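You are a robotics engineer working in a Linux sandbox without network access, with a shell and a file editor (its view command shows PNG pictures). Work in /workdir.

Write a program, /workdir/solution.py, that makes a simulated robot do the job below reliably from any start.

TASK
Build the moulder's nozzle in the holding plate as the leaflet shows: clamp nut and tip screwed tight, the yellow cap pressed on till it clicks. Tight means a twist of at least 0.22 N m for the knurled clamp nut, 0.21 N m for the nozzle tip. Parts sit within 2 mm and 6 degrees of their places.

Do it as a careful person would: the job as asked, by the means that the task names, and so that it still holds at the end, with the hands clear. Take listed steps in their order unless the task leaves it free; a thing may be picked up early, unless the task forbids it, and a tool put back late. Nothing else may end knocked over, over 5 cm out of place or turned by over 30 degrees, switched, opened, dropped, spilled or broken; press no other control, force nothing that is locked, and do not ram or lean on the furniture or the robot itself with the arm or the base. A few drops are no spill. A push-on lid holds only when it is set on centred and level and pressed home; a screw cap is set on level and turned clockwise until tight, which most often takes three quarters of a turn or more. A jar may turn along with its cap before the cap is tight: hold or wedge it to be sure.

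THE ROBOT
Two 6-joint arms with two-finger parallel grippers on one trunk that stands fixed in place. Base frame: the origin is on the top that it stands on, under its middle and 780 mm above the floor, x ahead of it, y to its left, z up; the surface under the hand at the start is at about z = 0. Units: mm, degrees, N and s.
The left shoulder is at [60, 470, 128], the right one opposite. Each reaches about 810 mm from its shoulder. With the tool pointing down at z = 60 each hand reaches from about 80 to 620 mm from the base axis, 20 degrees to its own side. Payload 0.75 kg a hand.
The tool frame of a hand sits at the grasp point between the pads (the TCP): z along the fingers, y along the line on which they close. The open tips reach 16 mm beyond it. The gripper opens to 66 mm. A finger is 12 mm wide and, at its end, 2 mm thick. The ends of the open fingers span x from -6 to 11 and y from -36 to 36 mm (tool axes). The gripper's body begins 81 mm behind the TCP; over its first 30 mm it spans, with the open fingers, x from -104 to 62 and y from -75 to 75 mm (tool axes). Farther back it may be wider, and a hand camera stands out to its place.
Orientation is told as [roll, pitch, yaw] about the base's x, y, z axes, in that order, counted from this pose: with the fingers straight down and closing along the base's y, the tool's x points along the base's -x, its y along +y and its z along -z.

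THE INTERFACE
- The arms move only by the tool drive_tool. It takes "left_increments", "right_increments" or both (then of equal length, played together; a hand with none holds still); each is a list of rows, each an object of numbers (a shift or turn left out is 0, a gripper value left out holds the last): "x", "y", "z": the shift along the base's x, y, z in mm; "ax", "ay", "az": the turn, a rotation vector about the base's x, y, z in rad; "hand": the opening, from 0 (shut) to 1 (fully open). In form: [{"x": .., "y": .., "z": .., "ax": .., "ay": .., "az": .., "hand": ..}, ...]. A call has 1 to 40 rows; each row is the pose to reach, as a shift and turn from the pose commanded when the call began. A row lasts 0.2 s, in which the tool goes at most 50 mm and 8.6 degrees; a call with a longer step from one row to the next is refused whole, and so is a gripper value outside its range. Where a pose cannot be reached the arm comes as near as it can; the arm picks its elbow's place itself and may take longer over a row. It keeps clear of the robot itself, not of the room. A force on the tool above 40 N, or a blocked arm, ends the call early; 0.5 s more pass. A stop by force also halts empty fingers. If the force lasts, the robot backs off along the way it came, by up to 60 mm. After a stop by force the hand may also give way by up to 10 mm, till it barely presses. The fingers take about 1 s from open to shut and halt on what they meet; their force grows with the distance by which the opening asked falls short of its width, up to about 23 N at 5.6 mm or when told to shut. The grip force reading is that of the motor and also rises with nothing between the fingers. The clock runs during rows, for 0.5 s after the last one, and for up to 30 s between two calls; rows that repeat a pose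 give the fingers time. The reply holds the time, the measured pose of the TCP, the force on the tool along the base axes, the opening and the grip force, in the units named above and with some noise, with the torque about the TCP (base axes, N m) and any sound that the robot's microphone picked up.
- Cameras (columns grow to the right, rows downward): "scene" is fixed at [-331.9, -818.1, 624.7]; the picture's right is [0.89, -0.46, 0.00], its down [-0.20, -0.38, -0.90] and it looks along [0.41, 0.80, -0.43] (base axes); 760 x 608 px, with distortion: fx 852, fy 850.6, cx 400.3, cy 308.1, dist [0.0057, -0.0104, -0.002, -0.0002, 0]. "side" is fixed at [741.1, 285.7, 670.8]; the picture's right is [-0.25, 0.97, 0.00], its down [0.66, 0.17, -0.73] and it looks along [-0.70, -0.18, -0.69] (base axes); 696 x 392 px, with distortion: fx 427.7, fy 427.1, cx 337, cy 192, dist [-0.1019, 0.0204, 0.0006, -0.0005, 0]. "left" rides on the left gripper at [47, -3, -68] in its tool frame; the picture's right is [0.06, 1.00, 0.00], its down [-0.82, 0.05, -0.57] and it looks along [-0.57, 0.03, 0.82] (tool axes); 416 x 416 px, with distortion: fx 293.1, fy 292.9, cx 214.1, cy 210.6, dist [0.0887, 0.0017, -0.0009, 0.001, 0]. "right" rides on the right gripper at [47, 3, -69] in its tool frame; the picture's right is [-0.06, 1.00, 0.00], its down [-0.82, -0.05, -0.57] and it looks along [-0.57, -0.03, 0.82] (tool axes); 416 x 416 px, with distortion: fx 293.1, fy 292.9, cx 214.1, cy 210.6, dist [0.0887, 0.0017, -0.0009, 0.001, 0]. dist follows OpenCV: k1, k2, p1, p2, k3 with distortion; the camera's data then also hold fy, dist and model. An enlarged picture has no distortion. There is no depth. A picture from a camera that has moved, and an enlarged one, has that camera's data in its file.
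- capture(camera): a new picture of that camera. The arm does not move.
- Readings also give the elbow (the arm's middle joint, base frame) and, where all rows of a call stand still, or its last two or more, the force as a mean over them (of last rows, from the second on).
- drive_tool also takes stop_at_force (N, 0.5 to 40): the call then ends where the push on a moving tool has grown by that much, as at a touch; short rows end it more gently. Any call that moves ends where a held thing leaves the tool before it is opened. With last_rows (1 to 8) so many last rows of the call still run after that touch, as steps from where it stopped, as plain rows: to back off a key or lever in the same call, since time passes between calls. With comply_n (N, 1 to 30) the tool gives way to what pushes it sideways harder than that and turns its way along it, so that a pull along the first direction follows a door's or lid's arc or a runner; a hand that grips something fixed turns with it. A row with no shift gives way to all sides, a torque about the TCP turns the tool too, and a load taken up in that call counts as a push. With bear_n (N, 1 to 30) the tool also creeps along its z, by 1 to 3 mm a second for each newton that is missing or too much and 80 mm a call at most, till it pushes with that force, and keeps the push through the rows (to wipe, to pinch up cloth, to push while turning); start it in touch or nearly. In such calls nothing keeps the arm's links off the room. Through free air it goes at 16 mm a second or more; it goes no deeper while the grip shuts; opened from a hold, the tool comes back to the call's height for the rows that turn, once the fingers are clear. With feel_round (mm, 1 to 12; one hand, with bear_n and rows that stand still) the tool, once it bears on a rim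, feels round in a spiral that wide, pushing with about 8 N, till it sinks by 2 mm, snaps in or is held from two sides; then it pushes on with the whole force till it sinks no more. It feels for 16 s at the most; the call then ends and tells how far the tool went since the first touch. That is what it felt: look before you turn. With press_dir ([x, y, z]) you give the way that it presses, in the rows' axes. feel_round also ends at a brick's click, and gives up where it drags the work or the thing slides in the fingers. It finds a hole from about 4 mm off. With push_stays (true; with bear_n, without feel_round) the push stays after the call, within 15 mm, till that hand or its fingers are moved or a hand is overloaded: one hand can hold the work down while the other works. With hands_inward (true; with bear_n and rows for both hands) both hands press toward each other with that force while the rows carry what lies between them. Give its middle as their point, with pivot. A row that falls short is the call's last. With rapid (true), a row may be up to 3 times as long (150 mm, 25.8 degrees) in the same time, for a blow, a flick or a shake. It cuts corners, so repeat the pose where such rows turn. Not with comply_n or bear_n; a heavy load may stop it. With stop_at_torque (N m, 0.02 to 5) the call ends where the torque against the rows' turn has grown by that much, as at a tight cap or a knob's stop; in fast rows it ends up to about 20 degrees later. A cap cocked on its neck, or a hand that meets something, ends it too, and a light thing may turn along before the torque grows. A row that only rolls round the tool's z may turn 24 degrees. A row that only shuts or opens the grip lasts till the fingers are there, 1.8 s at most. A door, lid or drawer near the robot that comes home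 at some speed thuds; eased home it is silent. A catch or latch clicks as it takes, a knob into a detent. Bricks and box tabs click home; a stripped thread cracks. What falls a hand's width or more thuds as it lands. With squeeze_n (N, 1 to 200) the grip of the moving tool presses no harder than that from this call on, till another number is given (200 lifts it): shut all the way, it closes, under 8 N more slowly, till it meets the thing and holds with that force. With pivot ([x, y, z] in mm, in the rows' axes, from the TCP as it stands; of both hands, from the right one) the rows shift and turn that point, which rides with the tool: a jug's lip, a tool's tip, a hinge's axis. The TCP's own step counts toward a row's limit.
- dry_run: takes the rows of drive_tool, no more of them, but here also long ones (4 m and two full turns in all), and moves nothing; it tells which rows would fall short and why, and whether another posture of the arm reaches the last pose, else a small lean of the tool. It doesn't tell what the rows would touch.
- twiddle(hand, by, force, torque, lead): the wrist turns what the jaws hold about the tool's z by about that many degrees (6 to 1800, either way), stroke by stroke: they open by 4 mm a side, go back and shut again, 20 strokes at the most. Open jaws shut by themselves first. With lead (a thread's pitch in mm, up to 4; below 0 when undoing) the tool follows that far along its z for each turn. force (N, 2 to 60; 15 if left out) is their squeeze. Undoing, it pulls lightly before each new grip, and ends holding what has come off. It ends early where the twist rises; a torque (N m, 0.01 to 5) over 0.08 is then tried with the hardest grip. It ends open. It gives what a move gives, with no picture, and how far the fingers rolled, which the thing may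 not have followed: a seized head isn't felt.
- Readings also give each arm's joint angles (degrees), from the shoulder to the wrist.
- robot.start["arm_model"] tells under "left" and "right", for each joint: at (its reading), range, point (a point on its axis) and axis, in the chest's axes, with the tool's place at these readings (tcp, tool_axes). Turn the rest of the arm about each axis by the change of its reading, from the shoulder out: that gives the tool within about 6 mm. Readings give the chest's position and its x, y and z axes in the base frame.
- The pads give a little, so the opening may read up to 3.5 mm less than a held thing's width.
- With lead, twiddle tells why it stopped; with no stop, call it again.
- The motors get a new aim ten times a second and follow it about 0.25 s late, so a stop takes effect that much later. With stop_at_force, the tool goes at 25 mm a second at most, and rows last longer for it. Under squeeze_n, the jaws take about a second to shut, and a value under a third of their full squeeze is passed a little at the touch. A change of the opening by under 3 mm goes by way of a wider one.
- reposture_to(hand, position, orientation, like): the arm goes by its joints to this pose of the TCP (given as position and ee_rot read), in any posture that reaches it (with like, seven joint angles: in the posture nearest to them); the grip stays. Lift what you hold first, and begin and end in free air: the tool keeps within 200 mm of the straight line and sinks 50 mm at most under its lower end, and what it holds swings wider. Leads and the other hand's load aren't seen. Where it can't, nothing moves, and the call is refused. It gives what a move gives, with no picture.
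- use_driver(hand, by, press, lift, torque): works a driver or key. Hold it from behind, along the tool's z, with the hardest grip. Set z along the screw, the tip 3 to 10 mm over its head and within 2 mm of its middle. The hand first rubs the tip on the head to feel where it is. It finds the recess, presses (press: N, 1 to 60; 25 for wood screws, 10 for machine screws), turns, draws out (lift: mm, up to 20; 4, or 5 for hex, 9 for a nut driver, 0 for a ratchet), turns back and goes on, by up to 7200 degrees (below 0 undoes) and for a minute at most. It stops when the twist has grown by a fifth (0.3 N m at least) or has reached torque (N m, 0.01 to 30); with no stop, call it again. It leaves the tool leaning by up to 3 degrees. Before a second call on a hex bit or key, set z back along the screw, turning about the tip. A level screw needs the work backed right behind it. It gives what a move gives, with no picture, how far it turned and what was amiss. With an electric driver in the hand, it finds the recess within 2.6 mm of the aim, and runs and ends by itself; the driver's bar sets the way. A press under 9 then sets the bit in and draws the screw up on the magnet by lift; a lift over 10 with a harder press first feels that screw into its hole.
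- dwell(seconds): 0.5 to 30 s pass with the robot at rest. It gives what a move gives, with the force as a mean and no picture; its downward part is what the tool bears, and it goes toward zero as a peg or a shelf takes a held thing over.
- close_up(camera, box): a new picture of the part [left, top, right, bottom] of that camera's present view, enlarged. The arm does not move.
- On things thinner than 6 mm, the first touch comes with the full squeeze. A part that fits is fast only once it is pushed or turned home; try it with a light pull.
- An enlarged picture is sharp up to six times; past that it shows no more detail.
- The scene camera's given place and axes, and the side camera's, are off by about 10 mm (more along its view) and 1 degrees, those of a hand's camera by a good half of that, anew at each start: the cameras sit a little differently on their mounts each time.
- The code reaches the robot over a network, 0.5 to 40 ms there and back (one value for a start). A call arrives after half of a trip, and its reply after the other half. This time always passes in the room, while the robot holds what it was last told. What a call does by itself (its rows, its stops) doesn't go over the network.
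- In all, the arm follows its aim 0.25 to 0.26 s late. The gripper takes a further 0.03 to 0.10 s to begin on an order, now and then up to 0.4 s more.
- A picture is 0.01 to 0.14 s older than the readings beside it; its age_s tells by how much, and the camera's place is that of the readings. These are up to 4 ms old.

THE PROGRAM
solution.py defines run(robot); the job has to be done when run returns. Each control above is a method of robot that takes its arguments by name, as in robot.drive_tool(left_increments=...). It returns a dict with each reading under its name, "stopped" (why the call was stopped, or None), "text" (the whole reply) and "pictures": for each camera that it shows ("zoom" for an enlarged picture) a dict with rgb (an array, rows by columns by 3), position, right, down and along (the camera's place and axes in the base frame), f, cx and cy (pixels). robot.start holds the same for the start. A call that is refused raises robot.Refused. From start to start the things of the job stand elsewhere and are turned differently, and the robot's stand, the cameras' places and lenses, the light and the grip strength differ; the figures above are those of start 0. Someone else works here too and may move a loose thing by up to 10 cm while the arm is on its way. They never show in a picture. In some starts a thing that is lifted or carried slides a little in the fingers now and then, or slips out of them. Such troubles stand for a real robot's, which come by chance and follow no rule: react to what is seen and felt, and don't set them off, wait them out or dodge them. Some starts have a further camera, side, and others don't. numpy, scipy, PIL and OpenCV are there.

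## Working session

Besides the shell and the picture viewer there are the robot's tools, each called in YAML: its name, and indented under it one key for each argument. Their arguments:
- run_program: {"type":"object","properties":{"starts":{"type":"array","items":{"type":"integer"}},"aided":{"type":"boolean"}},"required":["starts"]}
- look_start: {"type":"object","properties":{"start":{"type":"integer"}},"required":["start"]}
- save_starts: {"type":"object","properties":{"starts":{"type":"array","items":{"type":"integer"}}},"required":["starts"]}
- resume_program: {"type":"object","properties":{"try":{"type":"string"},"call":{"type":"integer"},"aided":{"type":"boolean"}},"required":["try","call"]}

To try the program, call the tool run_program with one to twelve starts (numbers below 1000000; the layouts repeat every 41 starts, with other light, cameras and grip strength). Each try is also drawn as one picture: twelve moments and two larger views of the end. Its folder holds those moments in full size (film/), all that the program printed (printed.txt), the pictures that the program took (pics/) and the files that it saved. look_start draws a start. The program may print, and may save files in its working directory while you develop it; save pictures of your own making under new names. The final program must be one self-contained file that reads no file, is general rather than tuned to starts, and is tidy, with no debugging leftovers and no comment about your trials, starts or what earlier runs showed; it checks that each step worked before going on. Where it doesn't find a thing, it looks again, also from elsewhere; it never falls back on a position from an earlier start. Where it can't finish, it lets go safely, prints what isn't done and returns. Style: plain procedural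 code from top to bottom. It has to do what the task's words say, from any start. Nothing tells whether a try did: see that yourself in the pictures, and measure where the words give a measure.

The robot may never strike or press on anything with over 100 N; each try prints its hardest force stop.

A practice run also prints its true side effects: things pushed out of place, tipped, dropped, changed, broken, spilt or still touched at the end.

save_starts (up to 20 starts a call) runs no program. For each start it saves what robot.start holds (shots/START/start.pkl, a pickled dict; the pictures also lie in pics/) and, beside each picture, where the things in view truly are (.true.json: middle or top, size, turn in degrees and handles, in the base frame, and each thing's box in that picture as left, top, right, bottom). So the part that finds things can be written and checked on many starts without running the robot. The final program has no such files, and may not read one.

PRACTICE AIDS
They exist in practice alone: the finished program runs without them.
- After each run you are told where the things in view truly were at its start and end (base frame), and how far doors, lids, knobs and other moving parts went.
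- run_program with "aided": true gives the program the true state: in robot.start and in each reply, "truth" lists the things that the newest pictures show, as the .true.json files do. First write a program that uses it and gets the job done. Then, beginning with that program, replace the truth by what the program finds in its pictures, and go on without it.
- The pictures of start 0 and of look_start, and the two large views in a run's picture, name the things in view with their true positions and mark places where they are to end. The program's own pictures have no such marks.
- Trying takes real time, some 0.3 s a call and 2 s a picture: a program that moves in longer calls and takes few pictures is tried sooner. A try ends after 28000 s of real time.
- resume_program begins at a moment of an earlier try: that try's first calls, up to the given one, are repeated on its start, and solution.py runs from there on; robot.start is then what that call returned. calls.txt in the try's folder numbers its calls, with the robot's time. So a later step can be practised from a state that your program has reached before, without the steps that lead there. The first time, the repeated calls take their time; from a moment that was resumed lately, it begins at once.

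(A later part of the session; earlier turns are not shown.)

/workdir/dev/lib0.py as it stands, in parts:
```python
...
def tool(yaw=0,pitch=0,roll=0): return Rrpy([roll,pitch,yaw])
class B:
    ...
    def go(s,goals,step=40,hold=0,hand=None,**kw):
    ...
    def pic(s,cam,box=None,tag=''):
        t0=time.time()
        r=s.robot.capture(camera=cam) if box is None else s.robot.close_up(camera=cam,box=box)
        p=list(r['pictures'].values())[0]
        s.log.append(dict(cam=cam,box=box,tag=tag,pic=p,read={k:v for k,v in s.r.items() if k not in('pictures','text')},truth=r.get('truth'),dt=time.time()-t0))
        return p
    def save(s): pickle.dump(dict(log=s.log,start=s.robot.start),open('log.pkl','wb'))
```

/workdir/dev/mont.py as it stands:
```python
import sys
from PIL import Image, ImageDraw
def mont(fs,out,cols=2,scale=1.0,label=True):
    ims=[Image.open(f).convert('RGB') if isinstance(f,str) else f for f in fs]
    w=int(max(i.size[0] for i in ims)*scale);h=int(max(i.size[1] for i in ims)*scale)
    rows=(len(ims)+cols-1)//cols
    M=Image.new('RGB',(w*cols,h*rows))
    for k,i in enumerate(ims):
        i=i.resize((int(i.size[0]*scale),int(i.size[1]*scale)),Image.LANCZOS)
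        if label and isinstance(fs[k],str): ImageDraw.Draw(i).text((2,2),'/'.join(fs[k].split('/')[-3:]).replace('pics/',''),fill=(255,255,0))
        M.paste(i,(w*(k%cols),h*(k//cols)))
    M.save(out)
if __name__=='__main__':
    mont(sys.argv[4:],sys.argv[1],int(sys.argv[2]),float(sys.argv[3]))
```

run_program:
  starts: [1,7,27,35]
  aided: true

```text
start 1: the program ran to its end; ended at 33 s after 34 calls; force stops 0; side effects: none; picture: runs/006_start1/film.png
truly, at the start (base frame, mm): holding plate middle [261.0, 5.0, 16.0], turned -93.0 degrees; nozzle body middle [350.0, -130.0, 72.0], turned -90.0 degrees; melt filter middle [175.0, 45.0, 8.0], turned 126.0 degrees; mixing element middle [189.0, -125.0, 17.0], turned -90.0 degrees; mixing element middle [259.0, -229.0, 17.0], turned -90.0 degrees; mixing element middle [364.0, -24.0, 9.0], turned 71.0 degrees; mixing element middle [135.0, 120.0, 9.0], turned -79.0 degrees; insulating ring middle [216.0, 169.0, 13.0], turned 164.0 degrees; heater band middle [216.0, 243.0, 18.0], turned 0.0 degrees; heater band middle [288.0, 243.0, 18.0], turned 0.0 degrees; sensor ring middle [301.0, 126.0, 13.0], turned -174.0 degrees; heater band middle [350.0, 262.0, 18.0], turned 113.0 degrees; copper sealing ring middle [295.0, -119.0, 12.0], turned 58.0 degrees; knurled clamp nut middle [360.0, 145.0, 14.0], turned -90.0 degrees; nozzle tip middle [70.0, -214.0, 18.0], turned 24.0 degrees; tip cap middle [175.0, -48.0, 8.0], turned 83.0 degrees
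truly, at the end (base frame, mm): holding plate middle [261.0, 5.0, 16.0], turned -93.0 degrees; nozzle body middle [350.0, -130.0, 72.0], turned -90.0 degrees; melt filter middle [175.0, 45.0, 8.0], turned 126.0 degrees; mixing element middle [189.0, -125.0, 17.0], turned -90.0 degrees; mixing element middle [259.0, -229.0, 17.0], turned -90.0 degrees; mixing element middle [364.0, -24.0, 9.0], turned 71.0 degrees; mixing element middle [135.0, 120.0, 9.0], turned -79.0 degrees; insulating ring middle [216.0, 169.0, 13.0], turned 164.0 degrees; heater band middle [216.0, 243.0, 18.0], turned 0.0 degrees; heater band middle [288.0, 243.0, 18.0], turned 0.0 degrees; sensor ring middle [301.0, 126.0, 13.0], turned -174.0 degrees; heater band middle [350.0, 262.0, 18.0], turned 113.0 degrees; copper sealing ring middle [295.0, -119.0, 12.0], turned 58.0 degrees; knurled clamp nut middle [360.0, 145.0, 14.0], turned -90.0 degrees; nozzle tip middle [70.0, -214.0, 18.0], turned 24.0 degrees; tip cap middle [175.0, -48.0, 8.0], turned 83.0 degrees
begin 1797947225.0237331
left None (416, 416, 3) 0.91 293.1 214.1 210.6 65.8
right None (416, 416, 3) 0.63 293.1 214.1 210.6 65.8
right [0, 0, 416, 416] (416, 416, 3) 0.6 305.1 213.9 210.0 65.8
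right [100, 0, 300, 100] (416, 416, 3) 0.54 623.6 237.0 438.7 65.8
scene None (608, 760, 3) 1.43 839.6 400.3 308.1 65.8
right None (416, 416, 3) 0.82 293.1 214.1 210.6 65.8
right None (416, 416, 3) 0.74 293.1 214.1 210.6 65.8
right None (416, 416, 3) 0.81 293.1 214.1 210.6 65.8
right None (416, 416, 3) 1.36 293.1 214.1 210.6 65.8
right None (416, 416, 3) 0.87 293.1 214.1 210.6 65.8
right None (416, 416, 3) 1.03 293.1 214.1 210.6 65.8
right None (416, 416, 3) 1.63 293.1 214.1 210.6 65.8
right None (416, 416, 3) 1.82 293.1 214.1 210.6 65.8
right None (416, 416, 3) 0.91 293.1 214.1 210.6 65.8
right None (416, 416, 3) 1.18 293.1 214.1 210.6 65.8
right None (416, 416, 3) 1.36 293.1 214.1 210.6 65.8
right None (416, 416, 3) 0.76 293.1 214.1 210.6 0.0
right [140, 100, 290, 250] (416, 416, 3) 0.57 819.0 205.6 305.5 0.0
right None (416, 416, 3) 1.36 293.1 214.1 210.6 20.1
right [140, 100, 290, 250] (416, 416, 3) 0.6 819.0 205.6 305.5 20.1
end 1797947272.7248077 47.701074838638306 32.6

start 7: the program ran to its end; ended at 32 s after 34 calls; force stops 0; side effects: none; picture: runs/006_start7/film.png
truly, at the start (base frame, mm): holding plate middle [285.0, 0.0, 16.0], turned -90.0 degrees; nozzle body middle [81.0, -179.0, 64.0], turned -125.0 degrees; melt filter middle [102.0, 127.0, 8.0], turned -96.0 degrees; mixing element middle [296.0, -109.0, 17.0], turned 40.0 degrees; mixing element middle [156.0, -183.0, 8.0], turned -90.0 degrees; mixing element middle [406.0, -161.0, 8.0], turned 105.0 degrees; mixing element middle [365.0, 21.0, 9.0], turned -171.0 degrees; insulating ring middle [228.0, 340.0, 5.0], turned -80.0 degrees; heater band middle [224.0, 223.0, 18.0], turned 43.0 degrees; heater band middle [288.0, 217.0, 18.0], turned -3.0 degrees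; sensor ring middle [290.0, 139.0, 13.0], turned 180.0 degrees; heater band middle [360.0, 243.0, 18.0], turned 0.0 degrees; copper sealing ring middle [288.0, -205.0, 12.0], turned -94.0 degrees; knurled clamp nut middle [360.0, 145.0, 14.0], turned -90.0 degrees; nozzle tip middle [181.0, 3.0, 18.0], turned -117.0 degrees; tip cap middle [409.0, -251.0, 8.0], turned -105.0 degrees
truly, at the end (base frame, mm): holding plate middle [285.0, 0.0, 16.0], turned -90.0 degrees; nozzle body middle [81.0, -179.0, 64.0], turned -125.0 degrees; melt filter middle [102.0, 127.0, 8.0], turned -96.0 degrees; mixing element middle [296.0, -109.0, 17.0], turned 40.0 degrees; mixing element middle [156.0, -183.0, 8.0], turned -90.0 degrees; mixing element middle [406.0, -161.0, 8.0], turned 105.0 degrees; mixing element middle [365.0, 21.0, 9.0], turned -171.0 degrees; insulating ring middle [228.0, 340.0, 5.0], turned -80.0 degrees; heater band middle [224.0, 223.0, 18.0], turned 43.0 degrees; heater band middle [288.0, 217.0, 18.0], turned -3.0 degrees; sensor ring middle [290.0, 139.0, 13.0], turned 180.0 degrees; heater band middle [360.0, 243.0, 18.0], turned 0.0 degrees; copper sealing ring middle [288.0, -205.0, 12.0], turned -94.0 degrees; knurled clamp nut middle [360.0, 145.0, 14.0], turned -90.0 degrees; nozzle tip middle [181.0, 3.0, 18.0], turned -117.0 degrees; tip cap middle [409.0, -251.0, 8.0], turned -105.0 degrees
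begin 1797947224.5260463
left None (416, 416, 3) 0.83 293.1 214.1 210.6 66.1
right None (416, 416, 3) 0.6 293.1 214.1 210.6 66.1
right [0, 0, 416, 416] (416, 416, 3) 0.56 305.1 213.9 210.0 66.1
right [100, 0, 300, 100] (416, 416, 3) 0.43 623.6 237.0 438.7 66.1
scene None (608, 760, 3) 1.29 837.0 400.3 308.1 66.1
right None (416, 416, 3) 0.73 293.1 214.1 210.6 66.1
right None (416, 416, 3) 0.69 293.1 214.1 210.6 66.1
right None (416, 416, 3) 0.79 293.1 214.1 210.6 66.1
right None (416, 416, 3) 1.34 293.1 214.1 210.6 66.1
right None (416, 416, 3) 0.81 293.1 214.1 210.6 66.1
right None (416, 416, 3) 1.3 293.1 214.1 210.6 66.1
right None (416, 416, 3) 1.44 293.1 214.1 210.6 66.1
right None (416, 416, 3) 1.38 293.1 214.1 210.6 66.1
right None (416, 416, 3) 1.09 293.1 214.1 210.6 66.1
right None (416, 416, 3) 1.11 293.1 214.1 210.6 66.1
right None (416, 416, 3) 1.36 293.1 214.1 210.6 66.1
right None (416, 416, 3) 0.75 293.1 214.1 210.6 0.1
right [140, 100, 290, 250] (416, 416, 3) 0.5 819.0 205.6 305.5 0.1
right None (416, 416, 3) 0.83 293.1 214.1 210.6 20.1
right [140, 100, 290, 250] (416, 416, 3) 0.58 819.0 205.6 305.5 20.1
end 1797947269.8831804 45.3571343421936 32.4

start 27: the program ran to its end; ended at 33 s after 34 calls; force stops 0; side effects: none; picture: runs/006_start27/film.png
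truly, at the start (base frame, mm): holding plate middle [285.0, 0.0, 16.0], turned -90.0 degrees; nozzle body middle [293.0, -136.0, 72.0], turned 175.0 degrees; melt filter middle [68.0, 229.0, 8.0], turned -160.0 degrees; mixing element middle [144.0, -34.0, 9.0], turned 172.0 degrees; mixing element middle [132.0, 92.0, 9.0], turned 17.0 degrees; mixing element middle [262.0, -233.0, 17.0], turned -138.0 degrees; mixing element middle [145.0, 6.0, 9.0], turned 7.0 degrees; insulating ring middle [226.0, 111.0, 13.0], turned 126.0 degrees; heater band middle [215.0, 269.0, 18.0], turned -138.0 degrees; heater band middle [288.0, 243.0, 18.0], turned 0.0 degrees; sensor ring middle [290.0, 139.0, 13.0], turned 180.0 degrees; heater band middle [360.0, 243.0, 18.0], turned 0.0 degrees; copper sealing ring middle [202.0, 5.0, 4.0], turned -180.0 degrees; knurled clamp nut middle [350.0, 165.0, 14.0], turned -16.0 degrees; nozzle tip middle [369.0, -166.0, 26.0], turned 8.0 degrees; tip cap middle [231.0, -165.0, 16.0], turned -34.0 degrees
truly, at the end (base frame, mm): holding plate middle [285.0, 0.0, 16.0], turned -90.0 degrees; nozzle body middle [293.0, -136.0, 72.0], turned 175.0 degrees; melt filter middle [68.0, 229.0, 8.0], turned -160.0 degrees; mixing element middle [144.0, -34.0, 9.0], turned 172.0 degrees; mixing element middle [132.0, 92.0, 9.0], turned 17.0 degrees; mixing element middle [262.0, -233.0, 17.0], turned -138.0 degrees; mixing element middle [145.0, 6.0, 9.0], turned 7.0 degrees; insulating ring middle [226.0, 111.0, 13.0], turned 126.0 degrees; heater band middle [215.0, 269.0, 18.0], turned -138.0 degrees; heater band middle [288.0, 243.0, 18.0], turned 0.0 degrees; sensor ring middle [290.0, 139.0, 13.0], turned 180.0 degrees; heater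 band middle [360.0, 243.0, 18.0], turned 0.0 degrees; copper sealing ring middle [202.0, 5.0, 4.0], turned -180.0 degrees; knurled clamp nut middle [350.0, 165.0, 14.0], turned -16.0 degrees; nozzle tip middle [369.0, -166.0, 26.0], turned 8.0 degrees; tip cap middle [231.0, -165.0, 16.0], turned -34.0 degrees
begin 1797947225.7591562
left None (416, 416, 3) 0.99 293.1 214.1 210.6 65.9
right None (416, 416, 3) 0.64 293.1 214.1 210.6 65.9
right [0, 0, 416, 416] (416, 416, 3) 0.59 305.1 213.9 210.0 65.9
right [100, 0, 300, 100] (416, 416, 3) 0.54 623.6 237.0 438.7 65.9
scene None (608, 760, 3) 1.35 828.1 400.3 308.1 65.9
right None (416, 416, 3) 0.87 293.1 214.1 210.6 65.9
right None (416, 416, 3) 0.76 293.1 214.1 210.6 65.9
right None (416, 416, 3) 0.91 293.1 214.1 210.6 65.9
right None (416, 416, 3) 1.37 293.1 214.1 210.6 65.9
right None (416, 416, 3) 0.94 293.1 214.1 210.6 65.9
right None (416, 416, 3) 1.18 293.1 214.1 210.6 65.9
right None (416, 416, 3) 0.96 293.1 214.1 210.6 65.9
right None (416, 416, 3) 1.58 293.1 214.1 210.6 65.9
right None (416, 416, 3) 0.89 293.1 214.1 210.6 65.9
right None (416, 416, 3) 0.94 293.1 214.1 210.6 65.9
right None (416, 416, 3) 1.47 293.1 214.1 210.6 65.9
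right None (416, 416, 3) 0.86 293.1 214.1 210.6 0.0
right [140, 100, 290, 250] (416, 416, 3) 0.6 819.0 205.6 305.5 0.0
right None (416, 416, 3) 1.39 293.1 214.1 210.6 20.0
right [140, 100, 290, 250] (416, 416, 3) 0.57 819.0 205.6 305.5 20.0
end 1797947273.149674 47.39051795005798 32.9

start 35: the program ran to its end; ended at 32 s after 34 calls; force stops 0; side effects: none; picture: runs/006_start35/film.png
truly, at the start (base frame, mm): holding plate middle [285.0, 0.0, 16.0], turned -90.0 degrees; nozzle body middle [387.0, -227.0, 72.0], turned -179.0 degrees; melt filter middle [72.0, -268.0, 8.0], turned -17.0 degrees; mixing element middle [99.0, -104.0, 9.0], turned 156.0 degrees; mixing element middle [50.0, -126.0, 9.0], turned 77.0 degrees; mixing element middle [186.0, -96.0, 17.0], turned -164.0 degrees; mixing element middle [129.0, -228.0, 9.0], turned -21.0 degrees; insulating ring middle [211.0, 208.0, 13.0], turned 12.0 degrees; heater band middle [222.0, 343.0, 10.0], turned 70.0 degrees; heater band middle [211.0, 112.0, 18.0], turned 121.0 degrees; sensor ring middle [301.0, 240.0, 13.0], turned 23.0 degrees; heater band middle [360.0, 243.0, 18.0], turned 0.0 degrees; copper sealing ring middle [73.0, 77.0, 4.0], turned -119.0 degrees; knurled clamp nut middle [323.0, 160.0, 14.0], turned -54.0 degrees; nozzle tip middle [196.0, -144.0, 26.0], turned 73.0 degrees; tip cap middle [278.0, -215.0, 16.0], turned 120.0 degrees
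truly, at the end (base frame, mm): holding plate middle [285.0, 0.0, 16.0], turned -90.0 degrees; nozzle body middle [387.0, -227.0, 72.0], turned -179.0 degrees; melt filter middle [72.0, -268.0, 8.0], turned -17.0 degrees; mixing element middle [99.0, -104.0, 9.0], turned 156.0 degrees; mixing element middle [50.0, -126.0, 9.0], turned 77.0 degrees; mixing element middle [186.0, -96.0, 17.0], turned -164.0 degrees; mixing element middle [129.0, -228.0, 9.0], turned -21.0 degrees; insulating ring middle [211.0, 208.0, 13.0], turned 12.0 degrees; heater band middle [222.0, 343.0, 10.0], turned 70.0 degrees; heater band middle [211.0, 112.0, 18.0], turned 121.0 degrees; sensor ring middle [301.0, 240.0, 13.0], turned 23.0 degrees; heater band middle [360.0, 243.0, 18.0], turned 0.0 degrees; copper sealing ring middle [73.0, 77.0, 4.0], turned -119.0 degrees; knurled clamp nut middle [323.0, 160.0, 14.0], turned -54.0 degrees; nozzle tip middle [196.0, -144.0, 26.0], turned 73.0 degrees; tip cap middle [278.0, -215.0, 16.0], turned 120.0 degrees
begin 1797947225.9772606
left None (416, 416, 3) 0.84 293.1 214.1 210.6 65.9
right None (416, 416, 3) 0.71 293.1 214.1 210.6 65.9
right [0, 0, 416, 416] (416, 416, 3) 0.64 305.1 213.9 210.0 65.9
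right [100, 0, 300, 100] (416, 416, 3) 0.43 623.6 237.0 438.7 65.9
scene None (608, 760, 3) 1.18 785.0 400.3 308.1 65.9
right None (416, 416, 3) 0.78 293.1 214.1 210.6 65.9
right None (416, 416, 3) 0.72 293.1 214.1 210.6 65.9
right None (416, 416, 3) 0.77 293.1 214.1 210.6 65.9
right None (416, 416, 3) 1.31 293.1 214.1 210.6 65.9
right None (416, 416, 3) 0.83 293.1 214.1 210.6 65.9
right None (416, 416, 3) 0.99 293.1 214.1 210.6 65.9
right None (416, 416, 3) 1.26 293.1 214.1 210.6 65.9
right None (416, 416, 3) 1.4 293.1 214.1 210.6 65.9
right None (416, 416, 3) 0.92 293.1 214.1 210.6 65.9
right None (416, 416, 3) 0.88 293.1 214.1 210.6 65.9
right None (416, 416, 3) 1.37 293.1 214.1 210.6 65.9
right None (416, 416, 3) 0.75 293.1 214.1 210.6 0.0
right [140, 100, 290, 250] (416, 416, 3) 0.5 819.0 205.6 305.5 0.0
right None (416, 416, 3) 0.8 293.1 214.1 210.6 20.0
right [140, 100, 290, 250] (416, 416, 3) 0.55 819.0 205.6 305.5 20.0
end 1797947270.319906 44.3426456451416 32.4
```

```bash
cd /workdir; python3 dev/mont.py dev/m1.png 4 1 $(ls runs/006_start1/pics/*.png | grep -v -e 000_ -e scene | sed -n '3p;5,19p')
```

```text
(no output)
```

View /workdir/dev/m1.png

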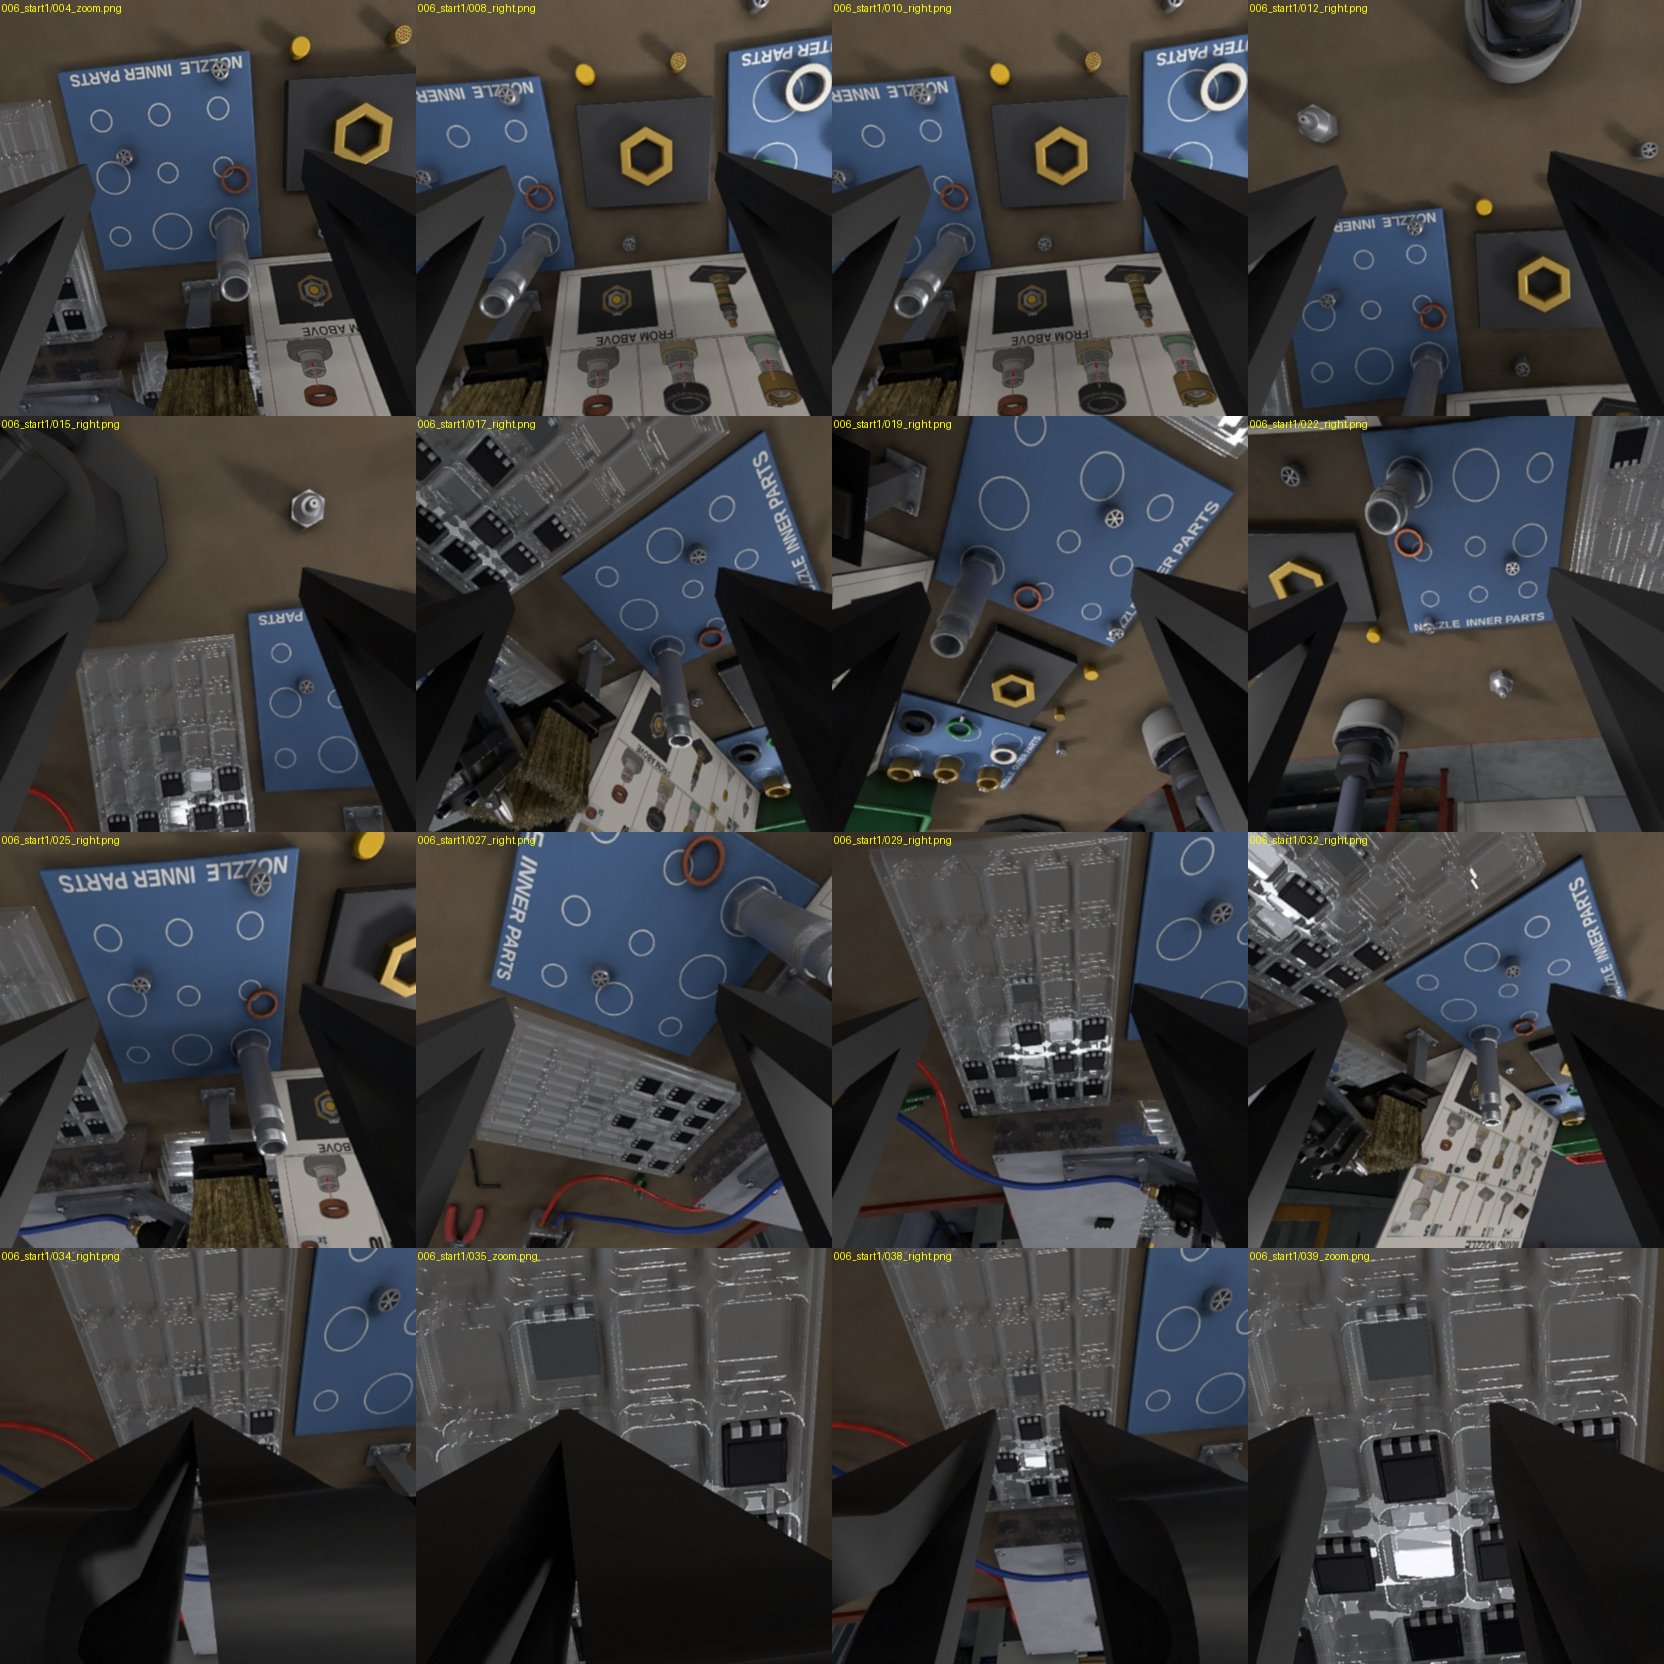

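```bash
cd /workdir; cat > dev/kin.py <<'E'
import numpy as np
from scipy.spatial.transform import Rotation as Rot
DOWN=np.diag([-1.,1,-1])
SH={'left':np.array([60,470,128.]),'right':np.array([60,-470,128.])}
L1,L2,L3,BEND=305.85,300.,199.7,np.radians(11.227)
def rz(a): c,s=np.cos(a),np.sin(a); return np.array([[c,-s,0],[s,c,0],[0,0,1]])
def ry(a): c,s=np.cos(a),np.sin(a); return np.array([[c,0,s],[0,1,0],[-s,0,c]])
def Rrpy(r): return Rot.from_euler('xyz',r,degrees=True).as_matrix()@DOWN
def fk(side,q,full=False):
    A=rz(q[0]); B=A@ry(q[1]+BEND); e=SH[side]+B[:,2]*L1
    C=A@ry(q[1]+q[2]); w=e+C[:,2]*L2
    D=C@rz(q[3]); E=D@ry(q[4]); R=E@rz(q[5]); p=w+R[:,2]*L3
    if full: return p,R,np.array([SH[side],SH[side],e,w,w,w]),np.array([A[:,2],A[:,1],A[:,1],C[:,2],D[:,1],R[:,2]])
    return p,R
def ik(side,p,R):
    w=np.array(p)-R[:,2]*L3-SH[side]; q0=np.arctan2(w[1],w[0]); r=np.hypot(w[0],w[1]); d=np.linalg.norm(w)
    c=(d*d-L1*L1-L2*L2)/(2*L1*L2)
    if abs(c)>1: return None
    b=np.arccos(c); q1=np.arctan2(r,w[2])-np.arctan2(L2*np.sin(b),L1+L2*c)-BEND; q2=b+BEND
    M=(rz(q0)@ry(q1+q2)).T@R
    return np.array([q0,q1,q2,np.arctan2(M[1,2],M[0,2]),np.arccos(M[2,2]),np.arctan2(M[2,1],-M[2,0])])
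if __name__=='__main__':
    import pickle
    np.set_printoptions(precision=2,suppress=True,linewidth=200)
    L=pickle.load(open('runs/006_start1/log.pkl','rb'))
    for l in L['log'][:13]:
        s=l['cam']
        if s not in SH or l['box']: continue
        r=l['read']; p=np.array(r[s+'_position']); R=Rrpy(r[s+'_ee_rot']); q=ik(s,p,R)
        c=l['pic']; 
        print(s,p,None if q is None else np.degrees(q),r[s+'_joint angles'],R.T@(c['position']-p),R.T@c['along'])
    print(L['log'][0]['truth'][:2], L['log'][2]['truth'])
E
python3 dev/kin.py; python3 - <<'E'
import pickle,numpy as np
np.set_printoptions(precision=2,suppress=True,linewidth=200)
for s in list(range(0,44))+[82,83]:
    d=pickle.load(open(f'/workdir/shots/{s}/start.pkl','rb'))
    P=d['pictures']
    if s<12 or s>40: print(s,np.round(d['left_position']),np.round(d['right_position']),P['scene']['position'].round(),P['side']['position'].round() if 'side' in P else None,P['left']['f'],P['right']['cx'])
E
```

```text
left [252.9 399.  285.5] [-14.83 -16.24  98.51  -6.21 116.95 -16.8 ] [14.8, -16.2, 0.0, 98.5, 6.2, 117.0, 16.7] [ 47.16  -2.3  -68.34] [-0.57  0.03  0.82]
right [ 252.3 -147.3  257.3] [ 51.19  11.33  72.05  16.1  108.9   55.12] [51.2, 11.3, 0.0, 72.1, 16.1, 108.9, 55.1] [ 46.95   1.87 -68.84] [-0.57 -0.03  0.82]
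right [250.  -28.  262.2] [ 59.78  41.26  21.74  20.85 124.91  70.97] [59.8, 41.6, 0.0, 21.1, 21.0, 125.3, 71.1] [ 46.86   2.35 -68.47] [-0.57 -0.04  0.82]
right [250.5 -26.9 262.2] [ 59.79  42.49  19.38  21.14 125.96  71.48] [59.8, 42.7, 0.0, 19.0, 21.3, 126.2, 71.5] [ 46.93   2.35 -68.66] [-0.57 -0.04  0.82]
right [151.3 -76.5 254.7] [ 64.27  16.07  68.54  27.76 107.76  70.61] [64.3, 16.1, 0.0, 68.5, 27.8, 107.8, 70.6] [ 46.98   2.6  -68.68] [-0.57 -0.04  0.82]
right [ 149.3 -326.5  264.8] [ 36.75 -23.47 111.3   19.86 114.88  42.02] [36.8, -23.4, 0.0, 111.3, 19.9, 114.9, 41.9] [ 47.01   2.3  -68.25] [-0.57 -0.03  0.82]
right [ 276.5 -328.1  227. ] [ 32.25 -18.73 109.61   1.29  89.46 -27.77] [32.2, -18.7, 0.0, 109.7, 1.3, 89.5, -27.9] [ 47.79   2.74 -68.41] [-0.57 -0.03  0.82]
right [ 326.8 -230.3  222.5] [ 41.22   1.02  89.9    1.28  90.86 -78.49] [41.3, 1.0, 0.0, 89.9, 1.2, 90.8, -78.5] [ 47.54   2.95 -68.49] [-0.57 -0.03  0.82]
right [ 347.7 -179.   262.3] [  45.35   12.2    67.58   -0.05  102.41 -134.38] [45.3, 12.2, 0.0, 67.5, 0.0, 102.4, -134.5] [ 47.33   3.36 -68.5 ] [-0.57 -0.04  0.82]
right [ 198.5 -177.6  200.5] [ 64.71  -6.36 102.59  -0.09  83.95  64.62] [64.6, -6.4, 0.0, 102.6, 0.0, 83.9, 64.5] [ 46.8    2.14 -68.61] [-0.57 -0.03  0.82]
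[{'name': 'holding plate', 'centre': [261.0, 5.0, 16.0], 'size': [140.0, 110.0, 32.0], 'yaw': -93.0, 'tilt': 0, 'foot_top_z': [0.0, 32.0]}, {'name': 'nozzle body', 'centre': [350.0, -130.0, 72.0], 'size': [32.0, 37.0, 128.0], 'yaw': -90.0, 'tilt': 0, 'foot_top_z': [8.0, 136.0]}] [{'name': 'holding plate', 'centre': [261.0, 5.0, 16.0], 'size': [140.0, 110.0, 32.0], 'yaw': -93.0, 'tilt': 0, 'foot_top_z': [0.0, 32.0]}, {'name': 'nozzle body', 'centre': [350.0, -130.0, 72.0], 'size': [32.0, 37.0, 128.0], 'yaw': -90.0, 'tilt': 0, 'foot_top_z': [8.0, 136.0]}, {'name': 'melt filter', 'centre': [175.0, 45.0, 8.0], 'size': [16.0, 16.0, 16.0], 'yaw': 126.0, 'tilt': 0, 'foot_top_z': [0.0, 16.0]}, {'name': 'mixing element', 'centre': [189.0, -125.0, 17.0], 'size': [16.0, 16.0, 18.0], 'yaw': -90.0, 'tilt': 0, 'foot_top_z': [8.0, 26.0]}, {'name': 'mixing element', 'centre': [259.0, -229.0, 17.0], 'size': [16.0, 16.0, 18.0], 'yaw': -90.0, 'tilt': 0, 'foot_top_z': [8.0, 26.0]}, {'name': 'mixing element', 'centre': [364.0, -24.0, 9.0], 'size': [16.0, 16.0, 18.0], 'yaw': 71.0, 'tilt': 0, 'foot_top_z': [0.0, 18.0]}, {'name': 'mixing element', 'centre': [135.0, 120.0, 9.0], 'size': [16.0, 16.0, 18.0], 'yaw': -79.0, 'tilt': 0, 'foot_top_z': [0.0, 18.0]}, {'name': 'insulating ring', 'centre': [216.0, 169.0, 13.0], 'size': [42.0, 40.0, 9.0], 'yaw': 164.0, 'tilt': 0, 'foot_top_z': [8.0, 17.0]}, {'name': 'heater band', 'centre': [216.0, 243.0, 18.0], 'size': [40.0, 48.0, 20.0], 'yaw': 0.0, 'tilt': 0, 'foot_top_z': [8.0, 28.0]}, {'name': 'heater band', 'centre': [288.0, 243.0, 18.0], 'size': [40.0, 48.0, 20.0], 'yaw': 0.0, 'tilt': 0, 'foot_top_z': [8.0, 28.0]}, {'name': 'sensor ring', 'centre': [301.0, 126.0, 13.0], 'size': [38.0, 48.0, 9.0], 'yaw': -174.0, 'tilt': 0, 'foot_top_z': [8.0, 17.0]},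 {'name': 'heater band', 'centre': [350.0, 262.0, 18.0], 'size': [40.0, 48.0, 20.0], 'yaw': 113.0, 'tilt': 0, 'foot_top_z': [8.0, 28.0]}, {'name': 'copper sealing ring', 'centre': [295.0, -119.0, 12.0], 'size': [30.0, 29.0, 8.0], 'yaw': 58.0, 'tilt': 0, 'foot_top_z': [8.0, 16.0]}, {'name': 'knurled clamp nut', 'centre': [360.0, 145.0, 14.0], 'size': [46.0, 44.0, 12.0], 'yaw': -90.0, 'tilt': 0, 'foot_top_z': [8.0, 20.0]}, {'name': 'nozzle tip', 'centre': [70.0, -214.0, 18.0], 'size': [32.0, 37.0, 36.0], 'yaw': 24.0, 'tilt': 0, 'foot_top_z': [0.0, 36.0]}, {'name': 'tip cap', 'centre': [175.0, -48.0, 8.0], 'size': [18.0, 18.0, 15.0], 'yaw': 83.0, 'tilt': 0, 'foot_top_z': [0.0, 15.0]}]
0 [287. 305. 324.] [289.   2. 216.] [-332. -818.  625.] [741. 286. 671.] 293.1 214.1
1 [366. 201. 217.] [ 338. -100.  216.] [-380. -513.  330.] [-613. -952. 1068.] 293.1 214.1
2 [340.  95. 242.] [ 365. -202.  218.] [-582. -859.  555.] [ -68. -411.  879.] 293.1 214.1
3 [328. 129. 218.] [ 314. -161.  218.] [285. 797. 501.] [-102.  -43.  980.] 293.1 214.1
4 [338. 101. 216.] [ 331. -121.  216.] [-259. -618.  345.] [ 958.  267. 1014.] 293.1 214.1
5 [304. 180. 255.] [ 269. -103.  280.] [-282. -542.  355.] [829. 396. 704.] 293.1 214.1
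6 [453. 385. 217.] [289.  -4. 215.] [ 436. -616.  484.] [-287. -310.  740.] 293.1 214.1
7 [333. 115. 216.] [ 358. -213.  217.] [ 175. -764.  380.] [-260. -641. 1020.] 293.1 214.1
8 [345.  73. 217.] [ 277. -220.  299.] [-521. -552.  319.] [-121. -513.  810.] 293.1 214.1
9 [307. 174. 241.] [ 332. -117.  254.] [-412.  579.  507.] [-398. -682. 1011.] 293.1 214.1
10 [397. 469. 283.] [ 322. -266.  288.] [  443. -1090.   503.] [-293. -305.  923.] 293.1 214.1
11 [346.  66. 216.] [ 340. -242.  270.] [-612. -815.  659.] [-320.  464.  749.] 293.1 214.1
41 [411. 366. 267.] [289.   7. 216.] [-499. -761.  492.] [-232. -232.  793.] 293.1 214.1
42 [330. 123. 217.] [ 337. -104.  216.] [-334.  575.  426.] [-248. -465.  629.] 293.1 214.1
43 [338. 100. 217.] [ 327. -134.  251.] [231. 891. 339.] [-294. -400.  786.] 293.1 214.1
82 [394. 422. 274.] [350. -49. 215.] [-265. -576.  363.] [-652. -856. 1141.] 293.1 214.1
83 [302. 185. 281.] [ 332. -119.  217.] [-263. -549.  493.] [-44. 471. 790.] 293.1 214.1
```

```bash
cd /workdir; cat > solution.py <<'E'
import sys,time; sys.path.insert(0,'/workdir/dev')
from lib0 import *
import kin
def run(robot):
    t00=time.time()
    b=B(robot); rng=np.random.default_rng(1)
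    park={'left':([230,500,280],tool(0,0)),'right':([230,-500,280],tool(0,0))}
    b.go(park)
    for h,sg in (('right',-1),('left',1)):
        n=0; yaw=0
        while n<45:
            y2=yaw+rng.uniform(-70,70)
            vert=n%2==0
            R=Rot.from_euler('z',y2,degrees=True).as_matrix()@tool(0,0 if vert else rng.uniform(-10,35),0 if vert else rng.uniform(-20,20))
            look=np.array([rng.uniform(220,350),sg*rng.uniform(60,260),8])
            al=R@np.array([-.4,0,.917]); d=rng.uniform(170,380)
            p=look-al*d-R@np.array([47,0,-68])
            q=kin.ik(h,p,R)
            if q is None or np.degrees(q[2])<35 or np.degrees(q[2])>140 or abs(np.degrees(q[5]))>150 or not 30<np.degrees(q[4])<120 or p[2]<90 or p[0]>330 or p[0]<170: continue
            if abs(np.degrees(q[0])-y2)>150: continue
            b.go({h:(p,R)},hold=1); b.pic(h); n+=1; yaw=y2
        b.go({h:(b.cmd[h][0]+[0,0,30],tool(-sg*50))})
        b.go({h:park[h]})
    b.save(); print('end',time.time()-t00,b.r['t'])
E
```

```text
(no output)
```

run_program:
  starts: [11,12,28,33]
  aided: true

```text
start 11: the program ran to its end; ended at 184 s after 185 calls; force stops 0; side effects: none; picture: runs/007_start11/film.png
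truly, at the start (base frame, mm): holding plate middle [313.0, 5.0, 16.0], turned -92.0 degrees; nozzle body middle [89.0, -119.0, 15.0], turned -107.0 degrees; melt filter middle [352.0, -133.0, 16.0], turned 45.0 degrees; mixing element middle [115.0, -57.0, 9.0], turned -116.0 degrees; mixing element middle [173.0, -297.0, 9.0], turned 10.0 degrees; mixing element middle [196.0, -224.0, 17.0], turned -72.0 degrees; mixing element middle [120.0, 3.0, 9.0], turned -76.0 degrees; insulating ring middle [220.0, 145.0, 13.0], turned -90.0 degrees; heater band middle [217.0, 297.0, 15.0], turned 88.0 degrees; heater band middle [288.0, 243.0, 18.0], turned 0.0 degrees; sensor ring middle [291.0, 136.0, 13.0], turned 8.0 degrees; heater band middle [360.0, 243.0, 18.0], turned 0.0 degrees; copper sealing ring middle [283.0, -177.0, 12.0], turned 69.0 degrees; knurled clamp nut middle [360.0, 145.0, 14.0], turned -90.0 degrees; nozzle tip middle [231.0, -167.0, 26.0], turned 167.0 degrees; tip cap middle [377.0, -263.0, 16.0], turned 44.0 degrees
truly, at the end (base frame, mm): holding plate middle [313.0, 5.0, 16.0], turned -92.0 degrees; nozzle body middle [89.0, -119.0, 15.0], turned -107.0 degrees; melt filter middle [352.0, -133.0, 16.0], turned 45.0 degrees; mixing element middle [115.0, -57.0, 9.0], turned -116.0 degrees; mixing element middle [173.0, -297.0, 9.0], turned 10.0 degrees; mixing element middle [196.0, -224.0, 17.0], turned -72.0 degrees; mixing element middle [120.0, 3.0, 9.0], turned -76.0 degrees; insulating ring middle [220.0, 145.0, 13.0], turned -90.0 degrees; heater band middle [217.0, 297.0, 15.0], turned 88.0 degrees; heater band middle [288.0, 243.0, 18.0], turned 0.0 degrees; sensor ring middle [291.0, 136.0, 13.0], turned 8.0 degrees; heater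 band middle [360.0, 243.0, 18.0], turned 0.0 degrees; copper sealing ring middle [283.0, -177.0, 12.0], turned 69.0 degrees; knurled clamp nut middle [360.0, 145.0, 14.0], turned -90.0 degrees; nozzle tip middle [231.0, -167.0, 26.0], turned 167.0 degrees; tip cap middle [377.0, -263.0, 16.0], turned 44.0 degrees
end 272.9946129322052 184.2

start 12: the program ran to its end; ended at 180 s after 185 calls; force stops 0; side effects: none; picture: runs/007_start12/film.png
truly, at the start (base frame, mm): holding plate middle [285.0, 0.0, 16.0], turned -90.0 degrees; nozzle body middle [95.0, -190.0, 15.0], turned 93.0 degrees; melt filter middle [317.0, -106.0, 16.0], turned -146.0 degrees; mixing element middle [186.0, -133.0, 17.0], turned -3.0 degrees; mixing element middle [107.0, 31.0, 9.0], turned -162.0 degrees; mixing element middle [124.0, -77.0, 9.0], turned 97.0 degrees; mixing element middle [195.0, -10.0, 9.0], turned 162.0 degrees; insulating ring middle [220.0, 145.0, 13.0], turned -90.0 degrees; heater band middle [213.0, 205.0, 18.0], turned -6.0 degrees; heater band middle [288.0, 243.0, 18.0], turned 0.0 degrees; sensor ring middle [290.0, 139.0, 13.0], turned 180.0 degrees; heater band middle [229.0, 327.0, 10.0], turned 62.0 degrees; copper sealing ring middle [409.0, -150.0, 10.0], turned -33.0 degrees; knurled clamp nut middle [360.0, 145.0, 14.0], turned -90.0 degrees; nozzle tip middle [281.0, -269.0, 26.0], turned -90.0 degrees; tip cap middle [350.0, -256.0, 16.0], turned -90.0 degrees
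truly, at the end (base frame, mm): holding plate middle [285.0, 0.0, 16.0], turned -90.0 degrees; nozzle body middle [95.0, -190.0, 15.0], turned 93.0 degrees; melt filter middle [317.0, -106.0, 16.0], turned -146.0 degrees; mixing element middle [186.0, -133.0, 17.0], turned -3.0 degrees; mixing element middle [107.0, 31.0, 9.0], turned -162.0 degrees; mixing element middle [124.0, -77.0, 9.0], turned 97.0 degrees; mixing element middle [195.0, -10.0, 9.0], turned 162.0 degrees; insulating ring middle [220.0, 145.0, 13.0], turned -90.0 degrees; heater band middle [213.0, 205.0, 18.0], turned -6.0 degrees; heater band middle [288.0, 243.0, 18.0], turned 0.0 degrees; sensor ring middle [290.0, 139.0, 13.0], turned 180.0 degrees; heater band middle [229.0, 327.0, 10.0], turned 62.0 degrees; copper sealing ring middle [409.0, -150.0, 10.0], turned -33.0 degrees; knurled clamp nut middle [360.0, 145.0, 14.0], turned -90.0 degrees; nozzle tip middle [281.0, -269.0, 26.0], turned -90.0 degrees; tip cap middle [350.0, -256.0, 16.0], turned -90.0 degrees
end 269.8346824645996 179.5

start 28: the program ran to its end; ended at 180 s after 185 calls; force stops 0; side effects: none; picture: runs/007_start28/film.png
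truly, at the start (base frame, mm): holding plate middle [321.0, 4.0, 16.0], turned -87.0 degrees; nozzle body middle [80.0, 93.0, 15.0], turned 5.0 degrees; melt filter middle [176.0, -39.0, 8.0], turned 178.0 degrees; mixing element middle [232.0, -273.0, 17.0], turned -119.0 degrees; mixing element middle [412.0, -125.0, 8.0], turned -87.0 degrees; mixing element middle [117.0, -107.0, 9.0], turned 68.0 degrees; mixing element middle [352.0, -194.0, 17.0], turned 55.0 degrees; insulating ring middle [220.0, 145.0, 13.0], turned -90.0 degrees; heater band middle [218.0, 220.0, 18.0], turned -105.0 degrees; heater band middle [288.0, 243.0, 18.0], turned 0.0 degrees; sensor ring middle [283.0, 155.0, 13.0], turned -83.0 degrees; heater band middle [360.0, 243.0, 18.0], turned 0.0 degrees; copper sealing ring middle [266.0, -150.0, 12.0], turned -100.0 degrees; knurled clamp nut middle [360.0, 145.0, 14.0], turned -90.0 degrees; nozzle tip middle [192.0, -141.0, 26.0], turned 32.0 degrees; tip cap middle [79.0, -68.0, 8.0], turned 152.0 degrees
truly, at the end (base frame, mm): holding plate middle [321.0, 4.0, 16.0], turned -87.0 degrees; nozzle body middle [80.0, 93.0, 15.0], turned 5.0 degrees; melt filter middle [176.0, -39.0, 8.0], turned 178.0 degrees; mixing element middle [232.0, -273.0, 17.0], turned -119.0 degrees; mixing element middle [412.0, -125.0, 8.0], turned -87.0 degrees; mixing element middle [117.0, -107.0, 9.0], turned 68.0 degrees; mixing element middle [352.0, -194.0, 17.0], turned 55.0 degrees; insulating ring middle [220.0, 145.0, 13.0], turned -90.0 degrees; heater band middle [218.0, 220.0, 18.0], turned -105.0 degrees; heater band middle [288.0, 243.0, 18.0], turned 0.0 degrees; sensor ring middle [283.0, 155.0, 13.0], turned -83.0 degrees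; heater band middle [360.0, 243.0, 18.0], turned 0.0 degrees; copper sealing ring middle [266.0, -150.0, 12.0], turned -100.0 degrees; knurled clamp nut middle [360.0, 145.0, 14.0], turned -90.0 degrees; nozzle tip middle [192.0, -141.0, 26.0], turned 32.0 degrees; tip cap middle [79.0, -68.0, 8.0], turned 152.0 degrees
end 271.4166703224182 180.2

start 33: the program ran to its end; ended at 182 s after 185 calls; force stops 0; side effects: none; picture: runs/007_start33/film.png
truly, at the start (base frame, mm): holding plate middle [259.0, 18.0, 16.0], turned 174.0 degrees; nozzle body middle [78.0, -218.0, 15.0], turned -77.0 degrees; melt filter middle [56.0, -91.0, 8.0], turned 119.0 degrees; mixing element middle [101.0, -148.0, 9.0], turned -64.0 degrees; mixing element middle [269.0, -222.0, 17.0], turned -70.0 degrees; mixing element middle [294.0, -69.0, 9.0], turned -80.0 degrees; mixing element middle [103.0, -20.0, 9.0], turned -97.0 degrees; insulating ring middle [220.0, 145.0, 13.0], turned -90.0 degrees; heater band middle [271.0, 227.0, 18.0], turned 43.0 degrees; heater band middle [217.0, 350.0, 10.0], turned -5.0 degrees; sensor ring middle [290.0, 139.0, 13.0], turned 180.0 degrees; heater band middle [360.0, 243.0, 18.0], turned 0.0 degrees; copper sealing ring middle [240.0, -89.0, 10.0], turned 151.0 degrees; knurled clamp nut middle [360.0, 145.0, 14.0], turned -90.0 degrees; nozzle tip middle [341.0, -121.0, 26.0], turned 163.0 degrees; tip cap middle [184.0, -152.0, 16.0], turned -109.0 degrees
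truly, at the end (base frame, mm): holding plate middle [259.0, 18.0, 16.0], turned 174.0 degrees; nozzle body middle [78.0, -218.0, 15.0], turned -77.0 degrees; melt filter middle [56.0, -91.0, 8.0], turned 119.0 degrees; mixing element middle [101.0, -148.0, 9.0], turned -64.0 degrees; mixing element middle [269.0, -222.0, 17.0], turned -70.0 degrees; mixing element middle [294.0, -69.0, 9.0], turned -80.0 degrees; mixing element middle [103.0, -20.0, 9.0], turned -97.0 degrees; insulating ring middle [220.0, 145.0, 13.0], turned -90.0 degrees; heater band middle [271.0, 227.0, 18.0], turned 43.0 degrees; heater band middle [217.0, 350.0, 10.0], turned -5.0 degrees; sensor ring middle [290.0, 139.0, 13.0], turned 180.0 degrees; heater band middle [360.0, 243.0, 18.0], turned 0.0 degrees; copper sealing ring middle [240.0, -89.0, 10.0], turned 151.0 degrees; knurled clamp nut middle [360.0, 145.0, 14.0], turned -90.0 degrees; nozzle tip middle [292.0, -146.0, 26.0], turned -179.0 degrees; tip cap middle [184.0, -152.0, 16.0], turned -109.0 degrees
end 271.89398193359375 182.3
```

```bash
cd /workdir; cat > dev/study.py <<'E'
import sys,pickle,numpy as np,cv2
sys.path.insert(0,'/workdir/dev')
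from kin import *
np.set_printoptions(precision=2,suppress=True,linewidth=200)
def cam(p):
    R=np.array([p['right'],p['down'],p['along']]).T; u,_,v=np.linalg.svd(R)
    return dict(R=u@v,t=np.array(p['position']),K=np.array([[p['f'],0,p['cx']],[0,p.get('fy',p['f']),p['cy']],[0,0,1]]),d=np.array(p.get('dist',np.zeros(5)),float),rgb=p['rgb'])
def proj(c,X):
    Y=(X-c['t'])@c['R']; z=np.maximum(Y[...,2],1e-3); x=Y[...,0]/z; y=Y[...,1]/z; r=x*x+y*y; k1,k2,p1,p2,k3=c['d']
    g=1+k1*r+k2*r*r; K=c['K']
    return np.stack([K[0,0]*(x*g+2*p1*x*y+p2*(r+2*x*x))+K[0,2],K[1,1]*(y*g+p1*(r+2*y*y)+2*p2*x*y)+K[1,2]],-1)
def rays(c,uv):
    n=cv2.undistortPoints(np.array(uv,float).reshape(-1,1,2),c['K'],c['d']).reshape(-1,2)
    return np.c_[n,np.ones(len(n))]
def back(c,uv,z):
    d=rays(c,uv)@c['R'].T; return c['t']+d*((z-c['t'][2])/d[:,2])[:,None]
def ortho(c,x0,x1,y0,y1,z,s=1.0,img=None):
    X,Y=np.meshgrid(np.arange(x0,x1,s),np.arange(y0,y1,s),indexing='ij')
    uv=proj(c,np.stack([X,Y,np.full_like(X,z)],-1)).astype(np.float32)
    return cv2.remap(c['rgb'] if img is None else img,uv[...,0],uv[...,1],cv2.INTER_CUBIC)
if __name__=='__main__':
    from PIL import Image
    from mont import mont
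    L=pickle.load(open('runs/007_start11/log.pkl','rb'))['log']
    ims=[Image.fromarray(ortho(cam(l['pic']),130,450,-340 if l['cam']=='right' else 40,-40 if l['cam']=='right' else 340,8.)) for l in L[0:10]+L[45:55]]
    mont(ims,'dev/m1.png',5)
E
python3 dev/study.py
```

```text
(no output)
```

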